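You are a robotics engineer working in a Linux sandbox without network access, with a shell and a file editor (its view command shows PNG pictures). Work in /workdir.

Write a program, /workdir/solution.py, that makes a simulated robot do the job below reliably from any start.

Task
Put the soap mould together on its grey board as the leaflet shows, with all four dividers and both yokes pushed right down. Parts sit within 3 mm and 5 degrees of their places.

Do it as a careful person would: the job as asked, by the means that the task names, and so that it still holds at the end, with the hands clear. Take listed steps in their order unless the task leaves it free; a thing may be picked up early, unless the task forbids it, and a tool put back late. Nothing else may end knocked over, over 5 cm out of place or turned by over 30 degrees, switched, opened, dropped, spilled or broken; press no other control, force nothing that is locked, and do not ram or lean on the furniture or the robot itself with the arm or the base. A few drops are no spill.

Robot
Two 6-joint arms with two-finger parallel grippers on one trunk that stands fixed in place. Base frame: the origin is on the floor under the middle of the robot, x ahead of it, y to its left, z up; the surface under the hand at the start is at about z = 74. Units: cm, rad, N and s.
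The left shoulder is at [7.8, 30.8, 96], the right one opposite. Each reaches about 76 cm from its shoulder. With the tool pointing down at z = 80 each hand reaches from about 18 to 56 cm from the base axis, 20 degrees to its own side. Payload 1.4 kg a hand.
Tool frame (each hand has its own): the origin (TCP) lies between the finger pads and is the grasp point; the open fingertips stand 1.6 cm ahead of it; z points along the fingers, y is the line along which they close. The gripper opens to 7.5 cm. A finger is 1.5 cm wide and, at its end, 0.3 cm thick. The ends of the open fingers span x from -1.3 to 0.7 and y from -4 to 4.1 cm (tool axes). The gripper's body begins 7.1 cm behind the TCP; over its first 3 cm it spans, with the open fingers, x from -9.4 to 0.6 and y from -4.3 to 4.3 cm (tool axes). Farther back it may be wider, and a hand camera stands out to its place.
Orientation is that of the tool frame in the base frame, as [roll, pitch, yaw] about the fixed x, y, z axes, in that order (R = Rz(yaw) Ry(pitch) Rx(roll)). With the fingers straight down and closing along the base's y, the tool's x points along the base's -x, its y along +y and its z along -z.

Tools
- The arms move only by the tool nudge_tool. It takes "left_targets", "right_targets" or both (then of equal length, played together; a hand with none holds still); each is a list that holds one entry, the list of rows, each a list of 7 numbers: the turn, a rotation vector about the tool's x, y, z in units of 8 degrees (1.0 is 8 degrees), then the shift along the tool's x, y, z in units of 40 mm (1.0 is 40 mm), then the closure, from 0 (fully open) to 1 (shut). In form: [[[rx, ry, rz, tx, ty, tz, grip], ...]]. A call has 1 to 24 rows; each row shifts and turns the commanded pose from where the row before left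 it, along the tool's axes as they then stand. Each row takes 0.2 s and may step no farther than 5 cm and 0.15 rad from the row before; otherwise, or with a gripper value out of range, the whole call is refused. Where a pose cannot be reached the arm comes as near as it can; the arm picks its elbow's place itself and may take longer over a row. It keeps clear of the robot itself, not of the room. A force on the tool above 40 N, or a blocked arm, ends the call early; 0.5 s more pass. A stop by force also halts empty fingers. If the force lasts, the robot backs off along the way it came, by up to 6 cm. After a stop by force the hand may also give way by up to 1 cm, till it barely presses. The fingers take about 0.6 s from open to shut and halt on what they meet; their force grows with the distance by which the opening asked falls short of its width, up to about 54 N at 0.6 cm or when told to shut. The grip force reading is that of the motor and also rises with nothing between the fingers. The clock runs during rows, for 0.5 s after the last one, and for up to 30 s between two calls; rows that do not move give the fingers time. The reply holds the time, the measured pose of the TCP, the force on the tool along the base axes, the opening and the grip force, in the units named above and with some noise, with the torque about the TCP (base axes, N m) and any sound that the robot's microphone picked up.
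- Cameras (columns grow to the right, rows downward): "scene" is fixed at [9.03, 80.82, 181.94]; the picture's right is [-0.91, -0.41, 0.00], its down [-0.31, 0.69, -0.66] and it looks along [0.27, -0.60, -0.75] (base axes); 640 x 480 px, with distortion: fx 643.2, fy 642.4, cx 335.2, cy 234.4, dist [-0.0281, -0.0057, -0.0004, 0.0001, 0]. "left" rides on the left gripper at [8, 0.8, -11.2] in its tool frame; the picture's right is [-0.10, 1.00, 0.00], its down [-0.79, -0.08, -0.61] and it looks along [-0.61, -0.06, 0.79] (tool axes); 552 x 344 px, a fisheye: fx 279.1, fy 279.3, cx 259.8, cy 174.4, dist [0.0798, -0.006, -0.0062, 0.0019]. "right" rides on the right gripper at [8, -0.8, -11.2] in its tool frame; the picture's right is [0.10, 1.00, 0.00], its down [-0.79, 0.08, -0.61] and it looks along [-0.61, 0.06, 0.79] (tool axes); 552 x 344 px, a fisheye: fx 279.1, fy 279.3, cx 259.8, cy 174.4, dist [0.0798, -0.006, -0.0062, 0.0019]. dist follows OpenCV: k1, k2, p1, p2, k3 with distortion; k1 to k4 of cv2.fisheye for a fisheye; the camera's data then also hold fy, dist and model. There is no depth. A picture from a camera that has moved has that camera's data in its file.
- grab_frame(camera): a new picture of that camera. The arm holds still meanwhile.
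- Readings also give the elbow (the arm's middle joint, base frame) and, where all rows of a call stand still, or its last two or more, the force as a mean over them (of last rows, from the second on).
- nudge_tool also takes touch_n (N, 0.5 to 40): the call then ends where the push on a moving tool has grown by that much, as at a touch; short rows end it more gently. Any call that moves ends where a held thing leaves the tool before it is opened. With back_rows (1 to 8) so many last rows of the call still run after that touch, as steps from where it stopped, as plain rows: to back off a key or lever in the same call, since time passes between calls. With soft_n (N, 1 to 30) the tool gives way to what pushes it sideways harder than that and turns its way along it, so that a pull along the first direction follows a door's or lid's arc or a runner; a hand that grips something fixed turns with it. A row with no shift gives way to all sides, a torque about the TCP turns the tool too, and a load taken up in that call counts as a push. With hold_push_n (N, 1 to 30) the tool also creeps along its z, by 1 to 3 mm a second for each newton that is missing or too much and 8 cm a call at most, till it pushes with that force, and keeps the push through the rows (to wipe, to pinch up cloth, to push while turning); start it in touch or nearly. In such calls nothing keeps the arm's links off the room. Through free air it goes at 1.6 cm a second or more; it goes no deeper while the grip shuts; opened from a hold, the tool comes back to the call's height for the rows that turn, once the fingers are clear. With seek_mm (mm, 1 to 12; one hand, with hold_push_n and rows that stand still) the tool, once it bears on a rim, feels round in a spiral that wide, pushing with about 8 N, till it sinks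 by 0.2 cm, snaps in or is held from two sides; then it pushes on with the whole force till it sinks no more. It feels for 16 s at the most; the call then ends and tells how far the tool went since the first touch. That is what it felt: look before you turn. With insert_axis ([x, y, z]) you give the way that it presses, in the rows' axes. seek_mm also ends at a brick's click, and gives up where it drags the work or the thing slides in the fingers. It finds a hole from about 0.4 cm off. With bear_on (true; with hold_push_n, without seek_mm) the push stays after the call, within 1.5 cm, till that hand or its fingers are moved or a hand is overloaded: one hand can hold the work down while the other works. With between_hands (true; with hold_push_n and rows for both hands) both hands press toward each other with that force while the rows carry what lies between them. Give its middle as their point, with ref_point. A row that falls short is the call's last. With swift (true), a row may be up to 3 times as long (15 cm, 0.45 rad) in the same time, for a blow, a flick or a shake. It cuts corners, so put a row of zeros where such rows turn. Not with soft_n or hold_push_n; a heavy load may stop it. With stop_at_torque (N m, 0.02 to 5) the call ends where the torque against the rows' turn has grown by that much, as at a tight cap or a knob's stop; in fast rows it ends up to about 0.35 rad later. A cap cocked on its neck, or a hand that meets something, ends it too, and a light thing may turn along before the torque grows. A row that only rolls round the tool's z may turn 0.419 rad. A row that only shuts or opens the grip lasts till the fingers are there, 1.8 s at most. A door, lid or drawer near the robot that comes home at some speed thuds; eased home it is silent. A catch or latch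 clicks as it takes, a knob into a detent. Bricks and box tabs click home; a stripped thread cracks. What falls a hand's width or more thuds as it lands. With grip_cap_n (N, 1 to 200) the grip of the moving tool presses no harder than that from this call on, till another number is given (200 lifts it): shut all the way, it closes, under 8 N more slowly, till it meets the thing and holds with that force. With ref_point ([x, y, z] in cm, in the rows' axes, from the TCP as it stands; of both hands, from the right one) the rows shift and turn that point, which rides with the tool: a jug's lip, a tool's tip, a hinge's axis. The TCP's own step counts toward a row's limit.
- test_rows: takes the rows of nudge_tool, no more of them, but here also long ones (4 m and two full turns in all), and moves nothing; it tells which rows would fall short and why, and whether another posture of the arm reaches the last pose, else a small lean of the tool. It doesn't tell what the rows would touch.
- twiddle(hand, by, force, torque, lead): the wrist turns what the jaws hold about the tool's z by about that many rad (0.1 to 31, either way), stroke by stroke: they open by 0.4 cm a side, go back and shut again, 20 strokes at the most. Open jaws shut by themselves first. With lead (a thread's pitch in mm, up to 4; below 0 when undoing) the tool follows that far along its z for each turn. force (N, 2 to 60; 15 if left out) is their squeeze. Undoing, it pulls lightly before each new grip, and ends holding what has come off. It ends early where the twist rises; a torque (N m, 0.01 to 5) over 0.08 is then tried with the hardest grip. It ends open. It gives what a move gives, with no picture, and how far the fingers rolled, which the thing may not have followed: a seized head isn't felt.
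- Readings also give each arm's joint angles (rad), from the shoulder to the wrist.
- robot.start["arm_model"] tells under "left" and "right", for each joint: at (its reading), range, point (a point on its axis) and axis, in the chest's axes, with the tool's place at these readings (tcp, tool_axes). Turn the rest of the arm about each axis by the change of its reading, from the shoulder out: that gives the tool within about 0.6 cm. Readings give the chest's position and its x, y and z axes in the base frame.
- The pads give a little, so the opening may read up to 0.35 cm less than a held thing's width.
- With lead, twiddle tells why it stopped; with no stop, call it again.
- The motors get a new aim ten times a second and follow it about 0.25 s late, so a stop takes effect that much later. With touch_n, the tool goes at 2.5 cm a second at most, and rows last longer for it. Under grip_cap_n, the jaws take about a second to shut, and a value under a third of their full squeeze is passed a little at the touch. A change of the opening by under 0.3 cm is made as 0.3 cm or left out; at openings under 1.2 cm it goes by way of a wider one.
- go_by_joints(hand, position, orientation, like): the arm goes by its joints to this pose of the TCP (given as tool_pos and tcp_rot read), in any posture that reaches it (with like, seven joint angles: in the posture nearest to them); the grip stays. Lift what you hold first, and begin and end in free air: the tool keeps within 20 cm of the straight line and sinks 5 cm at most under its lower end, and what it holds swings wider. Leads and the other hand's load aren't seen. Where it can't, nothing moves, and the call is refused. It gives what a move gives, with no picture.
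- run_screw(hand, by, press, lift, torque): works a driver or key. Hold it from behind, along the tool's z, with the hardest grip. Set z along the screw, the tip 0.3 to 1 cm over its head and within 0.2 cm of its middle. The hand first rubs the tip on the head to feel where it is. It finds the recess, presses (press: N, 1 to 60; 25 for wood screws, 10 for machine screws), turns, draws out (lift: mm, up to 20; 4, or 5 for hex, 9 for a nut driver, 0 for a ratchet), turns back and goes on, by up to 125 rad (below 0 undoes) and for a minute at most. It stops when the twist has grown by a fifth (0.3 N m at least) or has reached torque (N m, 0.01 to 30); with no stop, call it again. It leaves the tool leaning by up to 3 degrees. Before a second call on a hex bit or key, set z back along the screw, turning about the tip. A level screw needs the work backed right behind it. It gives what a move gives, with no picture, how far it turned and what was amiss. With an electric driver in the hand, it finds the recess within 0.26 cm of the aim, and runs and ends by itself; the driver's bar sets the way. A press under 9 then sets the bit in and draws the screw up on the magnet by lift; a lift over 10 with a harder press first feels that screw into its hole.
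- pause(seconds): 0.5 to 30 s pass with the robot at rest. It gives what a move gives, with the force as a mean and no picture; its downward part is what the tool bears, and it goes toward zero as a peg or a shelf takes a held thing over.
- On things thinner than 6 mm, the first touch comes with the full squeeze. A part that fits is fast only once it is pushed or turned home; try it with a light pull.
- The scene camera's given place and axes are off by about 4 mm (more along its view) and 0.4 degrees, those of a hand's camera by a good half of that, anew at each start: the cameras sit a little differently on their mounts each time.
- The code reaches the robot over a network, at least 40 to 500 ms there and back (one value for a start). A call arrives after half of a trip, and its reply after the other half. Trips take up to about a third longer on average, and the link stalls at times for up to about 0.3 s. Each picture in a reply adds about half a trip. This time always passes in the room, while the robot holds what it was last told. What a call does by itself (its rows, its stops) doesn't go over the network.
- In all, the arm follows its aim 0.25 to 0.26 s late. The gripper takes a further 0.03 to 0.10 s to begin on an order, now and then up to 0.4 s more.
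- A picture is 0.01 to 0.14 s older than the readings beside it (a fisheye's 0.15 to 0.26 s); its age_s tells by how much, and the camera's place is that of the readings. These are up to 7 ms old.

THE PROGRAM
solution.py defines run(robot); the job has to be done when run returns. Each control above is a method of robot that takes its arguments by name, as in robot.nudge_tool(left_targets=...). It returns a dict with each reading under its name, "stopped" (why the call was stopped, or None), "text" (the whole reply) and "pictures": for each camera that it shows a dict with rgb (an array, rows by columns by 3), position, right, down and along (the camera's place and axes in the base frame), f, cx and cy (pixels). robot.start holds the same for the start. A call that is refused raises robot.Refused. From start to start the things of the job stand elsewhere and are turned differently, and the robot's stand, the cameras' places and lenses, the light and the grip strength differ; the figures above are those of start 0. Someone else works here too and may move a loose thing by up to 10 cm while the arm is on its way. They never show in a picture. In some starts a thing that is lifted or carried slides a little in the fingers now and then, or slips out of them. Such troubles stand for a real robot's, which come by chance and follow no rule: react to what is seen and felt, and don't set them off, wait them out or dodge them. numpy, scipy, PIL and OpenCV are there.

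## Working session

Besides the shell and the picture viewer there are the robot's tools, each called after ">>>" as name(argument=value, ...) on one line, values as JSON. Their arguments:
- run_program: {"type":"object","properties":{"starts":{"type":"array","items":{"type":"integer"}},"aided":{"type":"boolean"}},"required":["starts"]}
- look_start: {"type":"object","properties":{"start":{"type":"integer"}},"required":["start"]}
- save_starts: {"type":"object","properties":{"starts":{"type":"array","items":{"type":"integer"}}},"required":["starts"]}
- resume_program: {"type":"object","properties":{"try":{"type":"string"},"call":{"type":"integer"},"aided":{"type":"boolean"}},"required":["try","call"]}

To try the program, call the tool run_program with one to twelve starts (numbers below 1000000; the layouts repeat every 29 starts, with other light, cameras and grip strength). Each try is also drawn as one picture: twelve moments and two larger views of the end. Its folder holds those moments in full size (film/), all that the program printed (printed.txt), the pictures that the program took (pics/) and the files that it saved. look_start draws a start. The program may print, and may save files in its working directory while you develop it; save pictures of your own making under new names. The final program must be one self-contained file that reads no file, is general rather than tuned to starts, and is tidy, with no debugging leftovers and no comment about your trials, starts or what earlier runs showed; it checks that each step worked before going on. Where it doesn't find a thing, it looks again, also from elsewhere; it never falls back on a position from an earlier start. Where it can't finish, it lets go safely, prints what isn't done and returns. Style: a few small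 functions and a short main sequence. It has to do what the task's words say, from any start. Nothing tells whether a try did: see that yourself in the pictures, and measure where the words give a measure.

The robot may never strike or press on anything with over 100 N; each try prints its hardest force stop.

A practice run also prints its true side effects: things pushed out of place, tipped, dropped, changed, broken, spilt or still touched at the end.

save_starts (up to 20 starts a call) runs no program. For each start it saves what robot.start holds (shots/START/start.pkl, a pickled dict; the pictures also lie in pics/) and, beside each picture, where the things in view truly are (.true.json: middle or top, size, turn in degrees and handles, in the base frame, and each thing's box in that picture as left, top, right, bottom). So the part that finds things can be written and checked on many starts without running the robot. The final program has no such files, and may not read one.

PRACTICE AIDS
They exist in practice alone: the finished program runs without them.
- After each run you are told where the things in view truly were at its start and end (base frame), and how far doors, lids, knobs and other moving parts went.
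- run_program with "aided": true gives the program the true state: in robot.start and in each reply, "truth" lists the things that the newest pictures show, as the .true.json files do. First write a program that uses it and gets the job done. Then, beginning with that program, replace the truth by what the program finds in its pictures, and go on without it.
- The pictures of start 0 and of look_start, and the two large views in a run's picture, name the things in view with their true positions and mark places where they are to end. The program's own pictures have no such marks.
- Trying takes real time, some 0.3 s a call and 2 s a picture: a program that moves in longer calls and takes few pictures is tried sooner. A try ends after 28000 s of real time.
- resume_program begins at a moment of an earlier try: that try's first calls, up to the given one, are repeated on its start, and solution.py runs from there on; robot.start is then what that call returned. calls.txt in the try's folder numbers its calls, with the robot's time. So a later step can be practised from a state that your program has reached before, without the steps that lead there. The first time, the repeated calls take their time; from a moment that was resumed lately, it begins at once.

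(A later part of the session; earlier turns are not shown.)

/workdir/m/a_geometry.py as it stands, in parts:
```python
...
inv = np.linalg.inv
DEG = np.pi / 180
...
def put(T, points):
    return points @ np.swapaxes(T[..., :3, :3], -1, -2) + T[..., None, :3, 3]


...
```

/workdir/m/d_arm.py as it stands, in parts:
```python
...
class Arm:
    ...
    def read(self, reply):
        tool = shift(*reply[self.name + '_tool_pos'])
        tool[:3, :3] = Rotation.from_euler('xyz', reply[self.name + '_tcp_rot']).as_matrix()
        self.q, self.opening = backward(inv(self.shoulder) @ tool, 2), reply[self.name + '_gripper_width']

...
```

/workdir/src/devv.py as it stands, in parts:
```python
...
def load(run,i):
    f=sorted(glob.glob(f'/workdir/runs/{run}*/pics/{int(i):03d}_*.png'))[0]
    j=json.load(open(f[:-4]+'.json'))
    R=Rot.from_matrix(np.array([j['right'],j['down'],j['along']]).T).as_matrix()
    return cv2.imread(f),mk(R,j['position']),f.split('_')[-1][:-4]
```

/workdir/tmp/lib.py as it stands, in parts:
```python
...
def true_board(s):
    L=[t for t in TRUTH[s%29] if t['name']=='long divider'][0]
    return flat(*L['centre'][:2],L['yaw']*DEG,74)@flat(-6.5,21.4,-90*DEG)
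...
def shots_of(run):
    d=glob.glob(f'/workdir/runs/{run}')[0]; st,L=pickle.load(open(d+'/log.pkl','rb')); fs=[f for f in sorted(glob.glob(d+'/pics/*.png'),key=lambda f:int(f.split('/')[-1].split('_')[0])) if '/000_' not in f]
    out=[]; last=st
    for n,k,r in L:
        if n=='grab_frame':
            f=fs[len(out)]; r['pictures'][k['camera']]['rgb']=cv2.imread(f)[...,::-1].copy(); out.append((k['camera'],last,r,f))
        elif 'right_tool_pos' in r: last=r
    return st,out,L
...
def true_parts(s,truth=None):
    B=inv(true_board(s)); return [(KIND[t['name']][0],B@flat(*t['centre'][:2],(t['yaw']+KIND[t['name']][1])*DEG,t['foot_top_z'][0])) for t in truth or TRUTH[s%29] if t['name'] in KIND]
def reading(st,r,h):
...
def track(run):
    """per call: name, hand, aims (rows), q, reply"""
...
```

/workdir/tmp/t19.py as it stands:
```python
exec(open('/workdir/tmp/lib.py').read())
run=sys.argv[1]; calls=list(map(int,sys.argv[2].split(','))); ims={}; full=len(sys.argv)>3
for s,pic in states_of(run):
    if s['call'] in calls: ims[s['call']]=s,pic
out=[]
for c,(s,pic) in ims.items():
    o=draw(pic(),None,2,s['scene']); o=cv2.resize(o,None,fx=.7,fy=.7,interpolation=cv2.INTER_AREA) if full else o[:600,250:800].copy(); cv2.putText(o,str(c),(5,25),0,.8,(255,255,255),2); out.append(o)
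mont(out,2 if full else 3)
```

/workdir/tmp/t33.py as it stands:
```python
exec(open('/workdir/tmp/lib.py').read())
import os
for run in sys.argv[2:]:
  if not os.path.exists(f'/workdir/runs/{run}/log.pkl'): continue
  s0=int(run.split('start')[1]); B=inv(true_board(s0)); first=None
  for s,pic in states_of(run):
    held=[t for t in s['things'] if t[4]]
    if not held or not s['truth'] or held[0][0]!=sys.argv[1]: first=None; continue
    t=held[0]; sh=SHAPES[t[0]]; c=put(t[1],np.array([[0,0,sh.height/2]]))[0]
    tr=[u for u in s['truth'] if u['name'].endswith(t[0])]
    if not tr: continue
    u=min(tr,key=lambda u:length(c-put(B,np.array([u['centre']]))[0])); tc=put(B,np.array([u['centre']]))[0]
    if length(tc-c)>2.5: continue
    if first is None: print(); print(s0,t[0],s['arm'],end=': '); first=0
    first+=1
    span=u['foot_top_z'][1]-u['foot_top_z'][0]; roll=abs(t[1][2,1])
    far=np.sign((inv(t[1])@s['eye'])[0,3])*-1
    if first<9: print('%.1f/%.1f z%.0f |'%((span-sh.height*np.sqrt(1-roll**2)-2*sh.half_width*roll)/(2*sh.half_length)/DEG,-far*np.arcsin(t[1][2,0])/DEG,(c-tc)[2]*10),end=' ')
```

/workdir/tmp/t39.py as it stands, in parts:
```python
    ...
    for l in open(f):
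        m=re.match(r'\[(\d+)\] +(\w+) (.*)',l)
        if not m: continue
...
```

View /workdir/tmp/a.png

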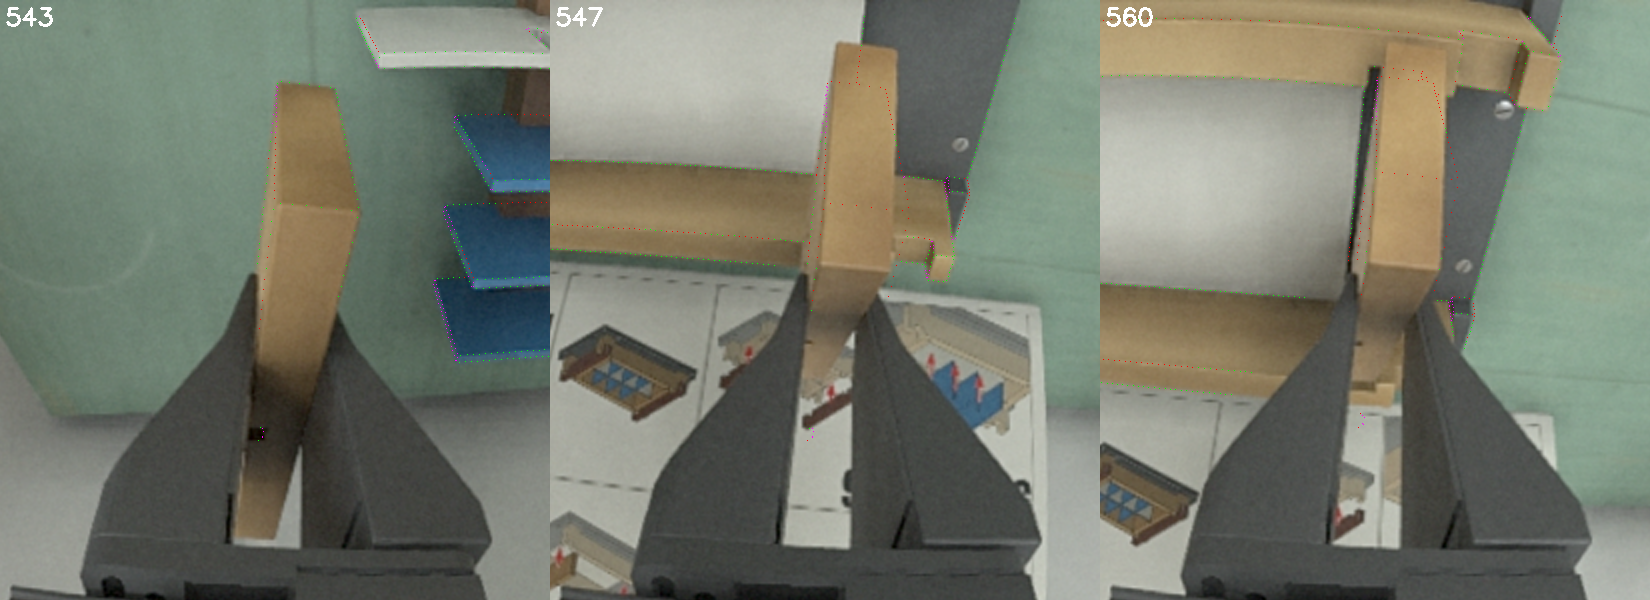

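```bash
cd /workdir; cat > tmp/t40.py <<'E'
exec(open('/workdir/tmp/lib.py').read())
import re
run=sys.argv[1]; a,b=map(int,sys.argv[2:4]); s0=int(run.split('start')[1])
st,L=pickle.load(open(f'/workdir/runs/{run}/log.pkl','rb')); B=inv(true_board(s0))
T={i:(aims,q) for i,n,h,aims,q,r in track(run)}
for l in open(f'/workdir/runs/{run}/notes.txt'):
    m=re.match(r'\[(\d+)\] +(\w+) (.*)',l)
    if not m or not a<=int(m[1])<=b or m[2] not in sys.argv[4].split(','): continue
    c=int(m[1]); n,k,r=L[c-1]; x=''
    if n=='grab_frame':
        u=min([u for u in r['truth'] if 'side' in u['name']] or [None],key=lambda u:u and abs(put(B,np.array([u['centre']]))[0][0])+abs(put(B,np.array([u['centre']]))[0][1]-7))
        if u: x='true %s low %.1f span %.1f'%(put(B,np.array([u['centre']]))[0][:2],u['foot_top_z'][0]-75.4,np.diff(u['foot_top_z'])[0])
    elif c in T: x='q %s miss %s'%((T[c][1]/DEG).round(0),(T[c][1]-T[c][0][-1])/DEG)
    print(l.strip()[:75],x)
E
python3 tmp/t40.py 021_start61 50 175 SEEN,DIP,sink,SLID
```

```text
[57]     SEEN [-0.09 -0.3  -0.18 17.4  16.9 ] true [0.1 6.9] low 1.2 span 6.1
[58]   sink 0.5 [-0.53 -0.6  -0.87  4.62  5.27] q [-37.  61.  55.  51. -16. -50.] miss [ 0.24 -0.24 -0.52  1.1  -0.16 -0.23]
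[59]   sink -0.15 [-2.03  0.17 -0.27  4.93  3.61] q [-37.  61.  56.  50. -16. -50.] miss [ 0.08 -0.58 -0.69  1.64  0.26 -0.38]
[61]   DIP 1.15 [-2.06 -0.31 -0.38  5.58  3.32] 0 0 true [0.2 6.9] low 0.0 span 6.0
[68]     SEEN [ 0.11  1.09  0.86 13.93 13.44] true [0.1 6.6] low 0.7 span 6.2
[74]     SEEN [ 1.67  2.57  2.46 15.32 16.97] true [-0.1  6.5] low 0.8 span 6.5
[80]     SEEN [-0.63  0.65 -0.55 15.76 16.4 ] true [-0.   6.8] low 0.9 span 6.3
[81]   sink 0.5 [ 0.06 -1.85 -0.52  7.43  6.39] q [-37.  60.  56.  51. -16. -50.] miss [-0.16 -0.32 -0.1   0.62  0.7  -0.38]
[82]   sink -0.15 [-2.61  0.88 -0.32  6.23  4.97] q [-37.  60.  56.  50. -16. -50.] miss [ 0.04 -0.86 -0.25  1.07 -0.04  0.42]
[84]   DIP 1.15 [-3.09  0.47 -0.68  7.02  4.62] 0 0 true [0.2 6.9] low 0.0 span 6.1
[91]     SEEN [-0.16  0.48  0.55 19.61 19.2 ] true [-0.   6.8] low 1.2 span 6.4
[97]     SEEN [-0.1  -2.45 -0.2  17.16 16.45] true [0.1 6.9] low 0.9 span 6.3
[103]     SEEN [ 0.65 -1.68 -0.32 19.14 18.77] true [-0.   6.9] low 1.1 span 6.4
[104]   sink 0.5 [-1.57  1.23  0.16  9.17  8.56] q [-37.  61.  55.  51. -15. -50.] miss [ 0.07 -0.15 -0.72  1.19  0.14  0.37]
[105]   sink -0.15 [-2.18 -0.43 -0.37  5.39  1.96] q [-37.  61.  56.  50. -16. -50.] miss [-0.29 -0.44 -0.28  0.65 -0.59 -0.2 ]
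[107]   DIP 1.15 [-2.21 -1.19 -0.99  8.71  1.23] 0 0 true [0.2 6.9] low 0.0 span 5.7
[113]     SEEN [ 0.49 -0.1  -0.52 18.67 18.01] true [-0.1  6.8] low 1.0 span 6.5
[119]     SEEN [-0.53 -0.69 -0.91 19.49 19.5 ] true [-0.   6.9] low 1.1 span 6.5
[125]     SEEN [ 1.82  1.6   2.22 13.81 15.48] true [-0.2  6.6] low 0.5 span 6.6
[126]   sink 0.5 [-0.07 -1.   -1.35  9.67  8.85] q [-37.  61.  54.  53. -15. -50.] miss [ 0.08 -0.22 -0.41  0.86  0.52  0.28]
[127]   sink -0.15 [-2.84 -0.71 -0.49  7.94  5.77] q [-37.  61.  55.  52. -15. -50.] miss [ 0.17 -0.68 -0.38  0.88 -0.56 -0.32]
[129]   DIP 1.15 [-3.11 -0.13 -0.11  8.62  6.  ] 0 0.05 true [0.2 6.8] low 0.0 span 6.2
[136]     SEEN [ 1.58  1.92  1.13 14.24 15.33] true [-0.1  6.7] low 0.5 span 6.6
[142]     SEEN [ 0.99 -1.59 -0.29 19.74 19.13] true [-0.   6.8] low 1.0 span 6.5
[148]     SEEN [-0.81 -0.85 -0.1  18.16 17.65] true [-0.   6.9] low 0.8 span 6.6
[149]   sink 0.5 [-1.68  0.58 -0.53  8.92  7.87] q [-37.  61.  54.  53. -15. -50.] miss [-0.11 -0.22 -0.29  0.56  0.04  0.45]
[150]   sink -0.15 [-0.25 -1.46 -1.28  7.88  7.08] q [-37.  62.  54.  53. -15. -50.] miss [-0.12 -0.51 -1.03  1.67 -0.47 -0.47]
[152]   DIP 1.15 [-0.96 -1.54 -1.44  9.39  7.71] 0 -0.05 true [0.1 6.9] low 0.0 span 6.4
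[162]   SLID [ 0.05 -0.    0.14 -0.03 -0.02 -0.02] 1 57.0 0.77 true [-0.  7.] low 2.1 span 7.1
[162]     SEEN [-0.6  -3.49 -2.38 37.59 36.23] true [-0.  7.] low 2.1 span 7.1
[168]     SEEN [-1.39 -1.67 -0.88 22.31 20.95] true [-0.   6.9] low 0.7 span 7.0
[174]     SEEN [ 1.42 -0.12  0.75 15.12 15.61] true [-0.3  6.8] low 0.0 span 7.2
[175]   sink 0.5 [-3.08  1.22 -0.47 12.48  9.39] q [-37.  61.  54.  53. -15. -50.] miss [ 0.25 -0.59 -0.09  0.22 -0.31  0.07]
```

```bash
cd /workdir; python3 tmp/t19.py 021_start61 50,148,174; grep load runs/021_start61/notes.txt | head -24 | cut -c1-100; python3 tmp/t33.py side $(ls runs | grep 021) | cut -c1-170
```

```text
[48]   load 64.0 0.8 open 1.54 [-0.05  0.04 -0.02  0.23 -0.71  0.38] 0.07
[51]   load 57.0 0.81 open 1.54 [-0.06  0.03 -0.04  0.21 -0.93  0.33] 0.02
[57]   load 64.0 0.84 open 1.54 [-0.07  0.02 -0.05  0.25 -1.04  0.3 ] 0.01
[61]   load 63.0 0.81 open 1.54 [-0.09  0.02 -0.06  0.22 -1.24  0.26] 0.0
[68]   load 52.0 0.77 open 1.54 [-0.1   0.02 -0.06  0.22 -1.35  0.25] 0.0
[74]   load 51.0 0.76 open 1.54 [-0.11  0.02 -0.06  0.25 -1.46  0.23] 0.0
[80]   load 61.0 0.82 open 1.54 [-0.11  0.02 -0.06  0.23 -1.49  0.22] 0.0
[84]   load 64.0 0.81 open 1.54 [-0.13  0.01 -0.05  0.21 -1.59  0.21] 0.0
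[91]   load 64.0 0.83 open 1.54 [-0.14  0.01 -0.06  0.2  -1.67  0.2 ] 0.0
[97]   load 61.0 0.85 open 1.54 [-0.14  0.01 -0.07  0.2  -1.79  0.18] 0.0
[103]   load 63.0 0.84 open 1.54 [-0.15  0.01 -0.07  0.19 -1.83  0.18] 0.0
[107]   load 63.0 0.84 open 1.54 [-0.15  0.01 -0.06  0.19 -2.48  0.17] 0.0
[113]   load 60.0 0.85 open 1.54 [-0.15  0.01 -0.07  0.19 -2.57  0.17] 0.0
[119]   load 57.0 0.84 open 1.54 [-0.15  0.   -0.07  0.19 -2.55  0.15] 0.0
[125]   load 57.0 0.82 open 1.54 [-0.15  0.01 -0.08  0.17 -2.53  0.15] 0.0
[129]   load 62.0 0.81 open 1.54 [-0.15  0.   -0.08  0.15 -2.58  0.15] 0.0
[136]   load 52.0 0.79 open 1.54 [-0.15  0.   -0.09  0.15 -2.65  0.16] 0.0
[142]   load 58.0 0.83 open 1.54 [-0.15  0.   -0.09  0.15 -2.68  0.15] 0.0
[148]   load 60.0 0.83 open 1.54 [-0.16  0.   -0.1   0.15 -2.7   0.14] 0.0
[152]   load 61.0 0.8 open 1.54 [-0.16  0.   -0.1   0.14 -2.8   0.15] 0.0
[159]   load 61.0 0.64 open 1.54 [-0.16  0.   -0.09  0.12 -2.91  0.13] 0.31
[162]   load 56.0 0.61 open 1.54 [-0.17  0.   -0.09  0.11 -2.95  0.13] 0.3
[168]   load 59.0 0.78 open 1.54 [-0.12 -0.    0.06  0.08 -2.92  0.11] 0.16
[174]   load 52.0 0.71 open 1.54 [-0.12  0.    0.07  0.07 -2.95  0.11] 0.09

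58 side left: 1.8/1.8 z1 | 1.2/1.3 z-0 | 0.2/0.3 z1 | -0.0/0.0 z1 | 0.2/0.2 z-0 | 1.6/-1.3 z-0 | 1.6/-1.8 z0 | 1.6/-1.8 z0 | 
58 side right: 1.1/0.6 z1 | 1.0/0.7 z-0 | 0.2/-0.0 z0 | 0.4/0.1 z-0 | 0.2/-0.1 z-0 | -0.0/-0.3 z-0 | 
59 side left: 2.4/2.4 z1 | 1.8/1.4 z-0 | 0.8/0.5 z-1 | 0.4/0.1 z-0 | 0.2/-0.0 z-1 | 0.2/-0.2 z-1 | -0.0/-0.3 z-0 | 0.4/-0.0 z-1 | 
59 side right: 1.0/0.8 z2 | 1.3/1.1 z1 | 1.0/0.6 z0 | 0.4/0.1 z-0 | 0.2/-0.1 z0 | 
61 side left: 0.6/-0.1 z2 | 2.0/0.8 z2 | 1.2/-0.1 z2 | 1.0/-0.5 z2 | 1.4/-0.1 z3 | 2.0/0.3 z3 | 1.6/0.1 z4 | 1.2/-0.5 z3 | 
61 side left: 0.6/0.5 z0 | 0.6/0.5 z0 | 0.4/0.1 z1 | 0.2/-0.1 z1 | 0.2/-0.1 z1 | 
61 side left: 0.4/0.2 z1 | 0.2/0.2 z0 | 0.2/0.1 z0 | -0.0/-0.0 z1 | -0.0/0.2 z0 | 0.6/-0.4 z0 | 0.2/-0.0 z1 | 0.2/0.1 z0 | 
62 side left: 1.2/0.9 z1 | 2.0/1.7 z1 | 2.0/1.6 z2 | 2.0/1.5 z2 | 2.0/1.6 z2 | 2.0/1.6 z2 | 2.0/1.1 z-0 | 2.0/-3.1 z5 | 
62 side left: 0.2/0.2 z2 | 0.2/-0.1 z1 | 0.4/0.2 z0 | 0.2/0.0 z0 | 0.2/-0.0 z1 | -0.0/-0.2 z0 | 
64 side right: 0.4/-0.4 z1 | 1.8/1.4 z-0 | 0.6/0.2 z-0 | 0.6/0.2 z0 | 0.6/0.1 z-0 | 
64 side right: 0.2/-0.2 z1 | 0.8/0.5 z1 | 0.2/0.1 z1 | -0.0/-0.1 z1 | 0.2/0.1 z1 | -0.0/0.1 z0 | 
67 side left: 1.0/0.6 z1 | 1.6/1.0 z1 | 0.8/0.3 z1 | 0.6/0.0 z1 | 0.6/0.1 z1 | 0.6/-0.0 z1 | 
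67 side left: -0.0/-0.2 z2 | 10.2/-1.9 z15 | 10.8/-1.3 z14 | 10.8/7.2 z7 | 10.8/1.4 z13 | 10.8/-2.1 z15 | 10.8/-1.6 z15 | 10.8/-1.3 z14 | 
69 side right: 0.5/0.9 z-0 | 0.9/1.3 z-1 | 0.9/0.6 z-0 | 0.9/0.7 z-0 | 3.5/0.2 z3 | 3.7/0.5 z4 | 3.7/2.0 z3 | 3.7/0.6 z4 | 
69 side left: -0.0/-0.3 z1 | 1.2/1.3 z0 | 0.2/0.0 z0 | 0.2/0.4 z-0 | 0.2/0.3 z-0 | 1.8/-0.9 z-1 | 0.6/0.2 z-1 | 1.0/-0.0 z-1 | 
71 side left: 1.4/1.4 z0 | 1.6/1.5 z1 | 0.6/0.4 z0 | 0.2/-0.0 z0 | 0.4/0.2 z0 | 0.2/0.1 z-1 | 
71 side left: 0.4/0.6 z1 | 0.4/0.3 z-0 | 0.2/0.2 z-0 | 0.6/-1.2 z1 | 0.6/-0.1 z1 | 0.8/0.1 z2 | 0.6/-0.3 z1 | 0.4/-0.5 z2 | 
77 side right: 1.4/1.0 z0 | 1.7/1.4 z1 | 0.7/0.6 z0 | 0.0/0.1 z-0 | 0.0/0.1 z-1 | 0.3/-0.2 z-1 | 
77 side left: 1.0/0.7 z2 | 1.8/1.2 z1 | 0.6/0.0 z1 | 0.8/0.1 z2 | 0.8/0.0 z2 | 0.2/-0.6 z2 | 1.0/0.0 z3 | 0.6/-0.4 z3 | 
82 side left: 5.7/2.1 z7 | 6.7/3.5 z6 | 6.7/7.0 z1 | 6.7/3.8 z6 | 6.7/7.0 z1 | 6.7/7.0 z1 | 6.7/7.0 z1 | 6.7/3.6 z7 | 
82 side left: 0.8/0.5 z2 | 0.6/0.3 z1 | 0.6/0.1 z1 | 0.6/0.2 z2 | 0.4/-0.0 z2 | 0.6/-0.1 z2 | 
84 side left: -0.0/-0.7 z1 | 1.0/0.1 z1 | 0.6/-0.1 z1 | 1.0/0.2 z1 | 0.4/-0.1 z1 | 0.4/0.0 z1 | 
84 side right: 0.5/0.6 z0 | 1.2/0.9 z-1 | 0.2/0.1 z-1 | -0.0/0.0 z-1 | 
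85 side left: 1.8/1.7 z0 | 0.3/0.5 z2 | 0.2/0.4 z2 | 0.4/0.7 z1 | 0.2/0.1 z1 | 0.4/-0.2 z1 | -0.0/0.2 z1 | -0.0/0.2 z1 | 
85 side left: -0.0/-0.6 z2 | -0.0/-0.2 z1 | 0.4/0.0 z1 | 0.6/0.2 z1 | 0.4/0.2 z1 | -0.0/-0.4 z1 | 0.2/-0.1 z1 | 1.4/-1.5 z1 | 
```

View /workdir/tmp/a.png

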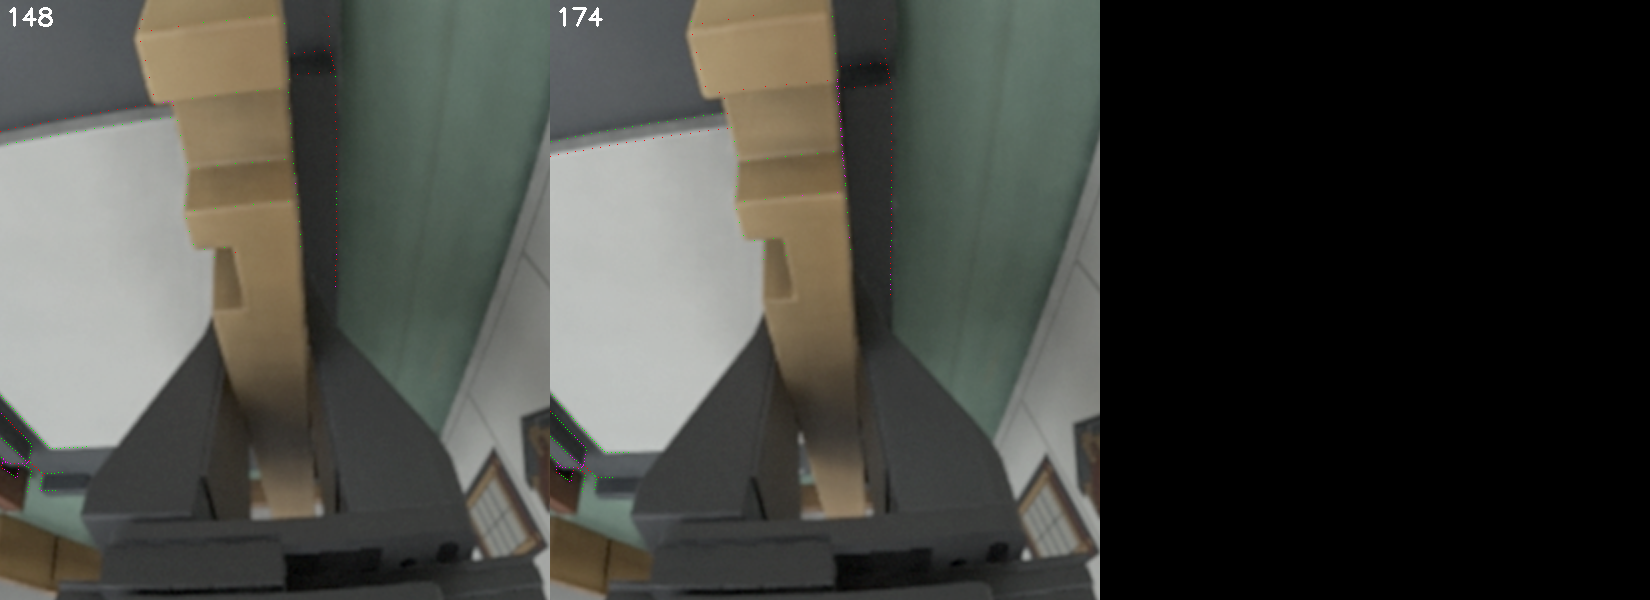

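```bash
cd /workdir; for f in runs/02[01]_*/notes.txt; do awk -v f=${f:5:12} '/MOVE side/{m=$0; d=""; s=0; split($1,a,/[][]/); c=a[2]} /MOVE [^s]/{m=""} m&&/DIP/{d=d"."} m&&/SLID/{s++} m&&/DOWN|TROUBLE/{split($1,a,/[][]/); print f, m, "calls", a[2]-c, "dips", length(d), "slid", s; m=""}' $f; done | sed 's/MOVE side//' | awk '{print}' | sort -t/ -k3,3n | cut -c1-90
```

```text
020_start31/ [235]  L9.0/0 c1 calls 103 dips 5 slid 0
020_start35/ [74]  R9.0/0 c1 calls 25 dips 1 slid 1
020_start46/ [77]  L9.0/0 c1 calls 42 dips 2 slid 0
020_start52/ [82]  R9.0/0 c1 calls 38 dips 1 slid 1
020_start55/ [40]  L9.0/0 c1 calls 83 dips 3 slid 3
021_start69/ [116]  L9.0/0 c1 calls 108 dips 7 slid 0
020_start34/ [95]  L9.0/5 c1 calls 56 dips 2 slid 0
020_start52/ [39]  R9.0/5 c1 calls 39 dips 1 slid 0
021_start61/ [326]  L9.0/5 c1 calls 154 dips 7 slid 0
021_start67/ [77]  L9.0/5 c1 calls 108 dips 5 slid 1
021_start69/ [40]  R9.0/5 t10 c3 calls 72 dips 3 slid 2
021_start84/ [40]  L9.0/5 c2 calls 37 dips 1 slid 0
021_start84/ [81]  R9.0/5 c1 calls 23 dips 1 slid 0
020_start32/ [40]  L9.0/10 c3 calls 54 dips 2 slid 0
020_start35/ [42]  R9.0/10 c4 calls 28 dips 1 slid 0
020_start46/ [40]  L6.0/10 c3 calls 33 dips 1 slid 0
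021_start61/ [292]  L6.0/10 c4 calls 30 dips 1 slid 0
021_start62/ [293]  L9.0/10 c1 calls 38 dips 1 slid 0
021_start64/ [75]  R9.0/10 c1 calls 31 dips 1 slid 0
021_start85/ [152]  L9.0/10 c1 calls 208 dips 10 slid 1
020_start29/ [81]  R9.0/15 t-10 c4 calls 41 dips 1 slid 1
020_start30/ [261]  R6.0/15 c4 calls 41 dips 2 slid 0
020_start38/ [40]  L9.0/15 c4 calls 37 dips 1 slid 0
021_start64/ [42]  R9.0/15 c4 calls 29 dips 1 slid 0
021_start71/ [80]  L9.0/15 c1 calls 50 dips 2 slid 0
021_start77/ [80]  L9.0/15 c1 calls 228 dips 12 slid 0
021_start82/ [110]  L9.0/15 c1 calls 40 dips 1 slid 0
020_start30/ [207]  R9.0/20 c3 calls 7 dips 0 slid 0
020_start31/ [40]  L9.0/20 c3 calls 191 dips 9 slid 1
021_start61/ [40]  L9.0/20 c4 calls 252 dips 12 slid 2
021_start58/ [192]  R9.0/25 t-10 c4 calls 35 dips 1 slid 0
021_start59/ [105]  R9.0/25 c3 calls 25 dips 1 slid 0
021_start67/ [40]  L9.0/25 c5 calls 33 dips 1 slid 0
020_start42/ [43]  L6.0/30 tight in7 c16 calls 64 dips 2 slid 1
021_start77/ [40]  R6.0/30 in3 c9 calls 36 dips 1 slid 0
020_start29/ [40]  L6.0/35 in5 c12 calls 37 dips 1 slid 0
020_start30/ [43]  L6.0/35 in3 c11 calls 160 dips 7 slid 2
020_start34/ [40]  L6.0/35 in5 c12 calls 51 dips 2 slid 0
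021_start59/ [43]  L6.0/35 in5 c12 calls 58 dips 2 slid 0
021_start82/ [40]  L6.0/35 in7 c13 calls 66 dips 2 slid 3
021_start58/ [43]  L6.0/40 in5 c12 calls 145 dips 6 slid 2
021_start71/ [43]  L6.0/40 shallow tight in5 c17 calls 33 dips 1 slid 0
021_start85/ [57]  L6.0/40 c11 calls 11 dips 0 slid 0
021_start85/ [91]  L6.0/40 c11 calls 57 dips 2 slid 0
021_start62/ [40]  L7.5/45 c10 calls 249 dips 11 slid 3
021_start85/ [43]  L7.5/45 c10 calls 4 dips 0 slid 0
021_start85/ [77]  L7.5/45 c10 calls 4 dips 0 slid 0
```

```bash
cd /workdir; python3 tmp/t40.py 021_start62 45 130 SEEN,DIP,sink,SLID,load | cut -c1-150
```

```text
[48]   load 82.0 0.39 open 1.56 [ 0.04 -0.01 -0.03 -0.12 -0.14 -0.  ] 0.2 true [-20.1  -4.8] low 3.0 span 6.1
[51]   load 82.0 0.4 open 1.56 [ 0.05 -0.01 -0.04 -0.13 -0.1   0.02] 0.15 true [-20.3  -5.2] low 4.0 span 6.5
[51]   SLID [-0.02  0.   -0.02  0.01 -0.19  0.  ] 6 82.0 0.4 true [-20.3  -5.2] low 4.0 span 6.5
[55]   load 76.0 0.24 open 1.56 [-0.   -0.   -0.   -0.02 -0.16  0.  ] 0.26 true [0.2 6.4] low 0.7 span 8.2
[58]   load 77.0 0.23 open 1.56 [ 0.   -0.    0.    0.   -0.06 -0.02] 0.38 true [0.1 6.2] low 1.5 span 8.3
[58]   SLID [-0.03  0.    0.    0.04  3.61 -0.03] 6 28.0 1.0 true [0.1 6.2] low 1.5 span 8.3
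[64]   load 31.0 1.0 open 1.56 [-0.01 -0.    0.01  0.02  3.63 -0.06] 0.0 true [0.2 6.7] low 1.4 span 5.7
[64]     SEEN [ 0.36 -0.7  -0.68 16.79 16.46] true [0.2 6.7] low 1.4 span 5.7
[68]   load 30.0 0.97 open 1.56 [ 0.   -0.    0.02  0.02  3.76 -0.06] 0.0 true [0.2 6.7] low 1.5 span 5.7
[68]     SEEN [ 0.56 -0.4   0.3  16.75 17.61] true [0.2 6.7] low 1.5 span 5.7
[69]   sink 0.5 [ 0.62 -0.26  0.48 10.57  9.75] q [-23.  66.  50.  36. -44. -56.] miss [ 0.02 -0.54 -0.21  1.64  1.15  0.37]
[71]   load 31.0 0.97 open 1.56 [ 0.03 -0.    0.04  0.02  3.95 -0.06] 0.01 true [0.2 6.7] low 0.9 span 5.6
[71]   DIP 1.15 [ 0.78 -0.37  0.44  9.88  9.82] 0 0 true [0.2 6.7] low 0.9 span 5.6
[78]   load 27.0 1.0 open 1.56 [ 0.04 -0.    0.06  0.02  4.17 -0.06] 0.0 true [0.2 6.5] low 1.3 span 5.7
[78]     SEEN [ 1.39  1.27  2.3  13.62 15.52] true [0.2 6.5] low 1.3 span 5.7
[84]   load 27.0 1.0 open 1.56 [ 0.05 -0.    0.07  0.03  4.24 -0.05] 0.0 true [0.3 6.5] low 1.4 span 5.5
[84]     SEEN [ 0.5   0.52  1.09 14.78 15.04] true [0.3 6.5] low 1.4 span 5.5
[87]   load 31.0 0.97 open 1.56 [ 0.06 -0.    0.08  0.03  4.31 -0.05] 0.0 true [0.3 6.6] low 1.6 span 5.6
[87]     SEEN [ 0.06  0.37 -0.11 16.97 17.44] true [0.3 6.6] low 1.6 span 5.6
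[88]   sink 0.5 [-0.99 -1.61 -0.73 11.92 11.31] q [-23.  66.  50.  35. -45. -56.] miss [-0.16 -0.17 -0.51  1.33  1.19 -0.22]
[90]   load 31.0 0.97 open 1.56 [ 0.07  0.    0.09  0.04  4.38 -0.05] 0.0 true [0.4 6.7] low 1.1 span 5.7
[90]   DIP 1.15 [-1.09 -1.41 -0.84 12.03 11.64] 0 0 true [0.4 6.7] low 1.1 span 5.7
[96]   load 31.0 1.0 open 1.56 [ 0.07  0.    0.09  0.04  4.42 -0.05] 0.0 true [0.3 6.7] low 1.9 span 5.6
[96]     SEEN [-0.42 -0.68 -0.26 19.06 19.4 ] true [0.3 6.7] low 1.9 span 5.6
[101]   load 29.0 1.0 open 1.56 [ 0.07  0.    0.1   0.04  4.44 -0.05] 0.0 true [0.3 6.6] low 1.8 span 5.7
[101]     SEEN [ 0.45 -0.42  0.2  18.78 19.05] true [0.3 6.6] low 1.8 span 5.7
[102]   sink 0.5 [-0.53  0.49 -0.7   7.14  4.03] q [-22.  66.  52.  33. -45. -57.] miss [ 0.14 -0.23 -0.34  0.75  0.59  0.13]
[103]   sink -0.15 [-1.39 -0.14 -0.44  6.8   4.45] q [-22.  66.  51.  34. -45. -56.] miss [ 0.29 -0.38 -0.48  1.27 -0.04 -0.36]
[105]   load 30.0 0.97 open 1.56 [ 0.07  0.01  0.1   0.07  3.88 -0.03] 0.0 true [0.2 6.8] low 0.3 span 6.2
[105]   DIP 1.15 [-1.63 -0.17 -0.9   8.81  3.7 ] 0 0 true [0.2 6.8] low 0.3 span 6.2
[112]   load 30.0 1.0 open 1.56 [ 0.07  0.01  0.1   0.07  3.89 -0.03] 0.0 true [0.2 6.7] low 1.7 span 5.7
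[112]     SEEN [ 0.17 -0.57 -0.03 17.35 17.52] true [0.2 6.7] low 1.7 span 5.7
[118]   load 27.0 1.0 open 1.56 [ 0.07  0.01  0.1   0.07  3.92 -0.03] 0.0 true [0.1 6.4] low 1.3 span 5.5
[118]     SEEN [ 2.07  1.26  1.75 11.81 13.39] true [0.1 6.4] low 1.3 span 5.5
[124]   load 30.0 0.97 open 1.56 [ 0.07  0.01  0.1   0.07  3.93 -0.03] 0.0 true [0.3 6.6] low 1.6 span 5.7
[124]     SEEN [ 0.92 -0.34  0.26 16.88 17.15] true [0.3 6.6] low 1.6 span 5.7
[125]   sink 0.5 [-1.41  0.65 -0.26  9.1   8.79] q [-23.  66.  49.  36. -44. -56.] miss [-0.02  0.35 -1.66  2.29  1.15  0.25]
[126]   sink -0.15 [-0.66 -2.09 -2.19  8.5   6.71] q [-22.  67.  49.  35. -45. -56.] miss [-0.18 -0.02 -1.91  2.58  0.16 -0.21]
[128]   load 31.0 1.0 open 1.56 [ 0.08  0.01  0.11  0.06  3.88 -0.03] 0.0 true [0.3 6.8] low 0.6 span 6.0
[128]   DIP 1.15 [-0.22 -1.87 -1.55  8.94  6.42] 0 0.05 true [0.3 6.8] low 0.6 span 6.0
```

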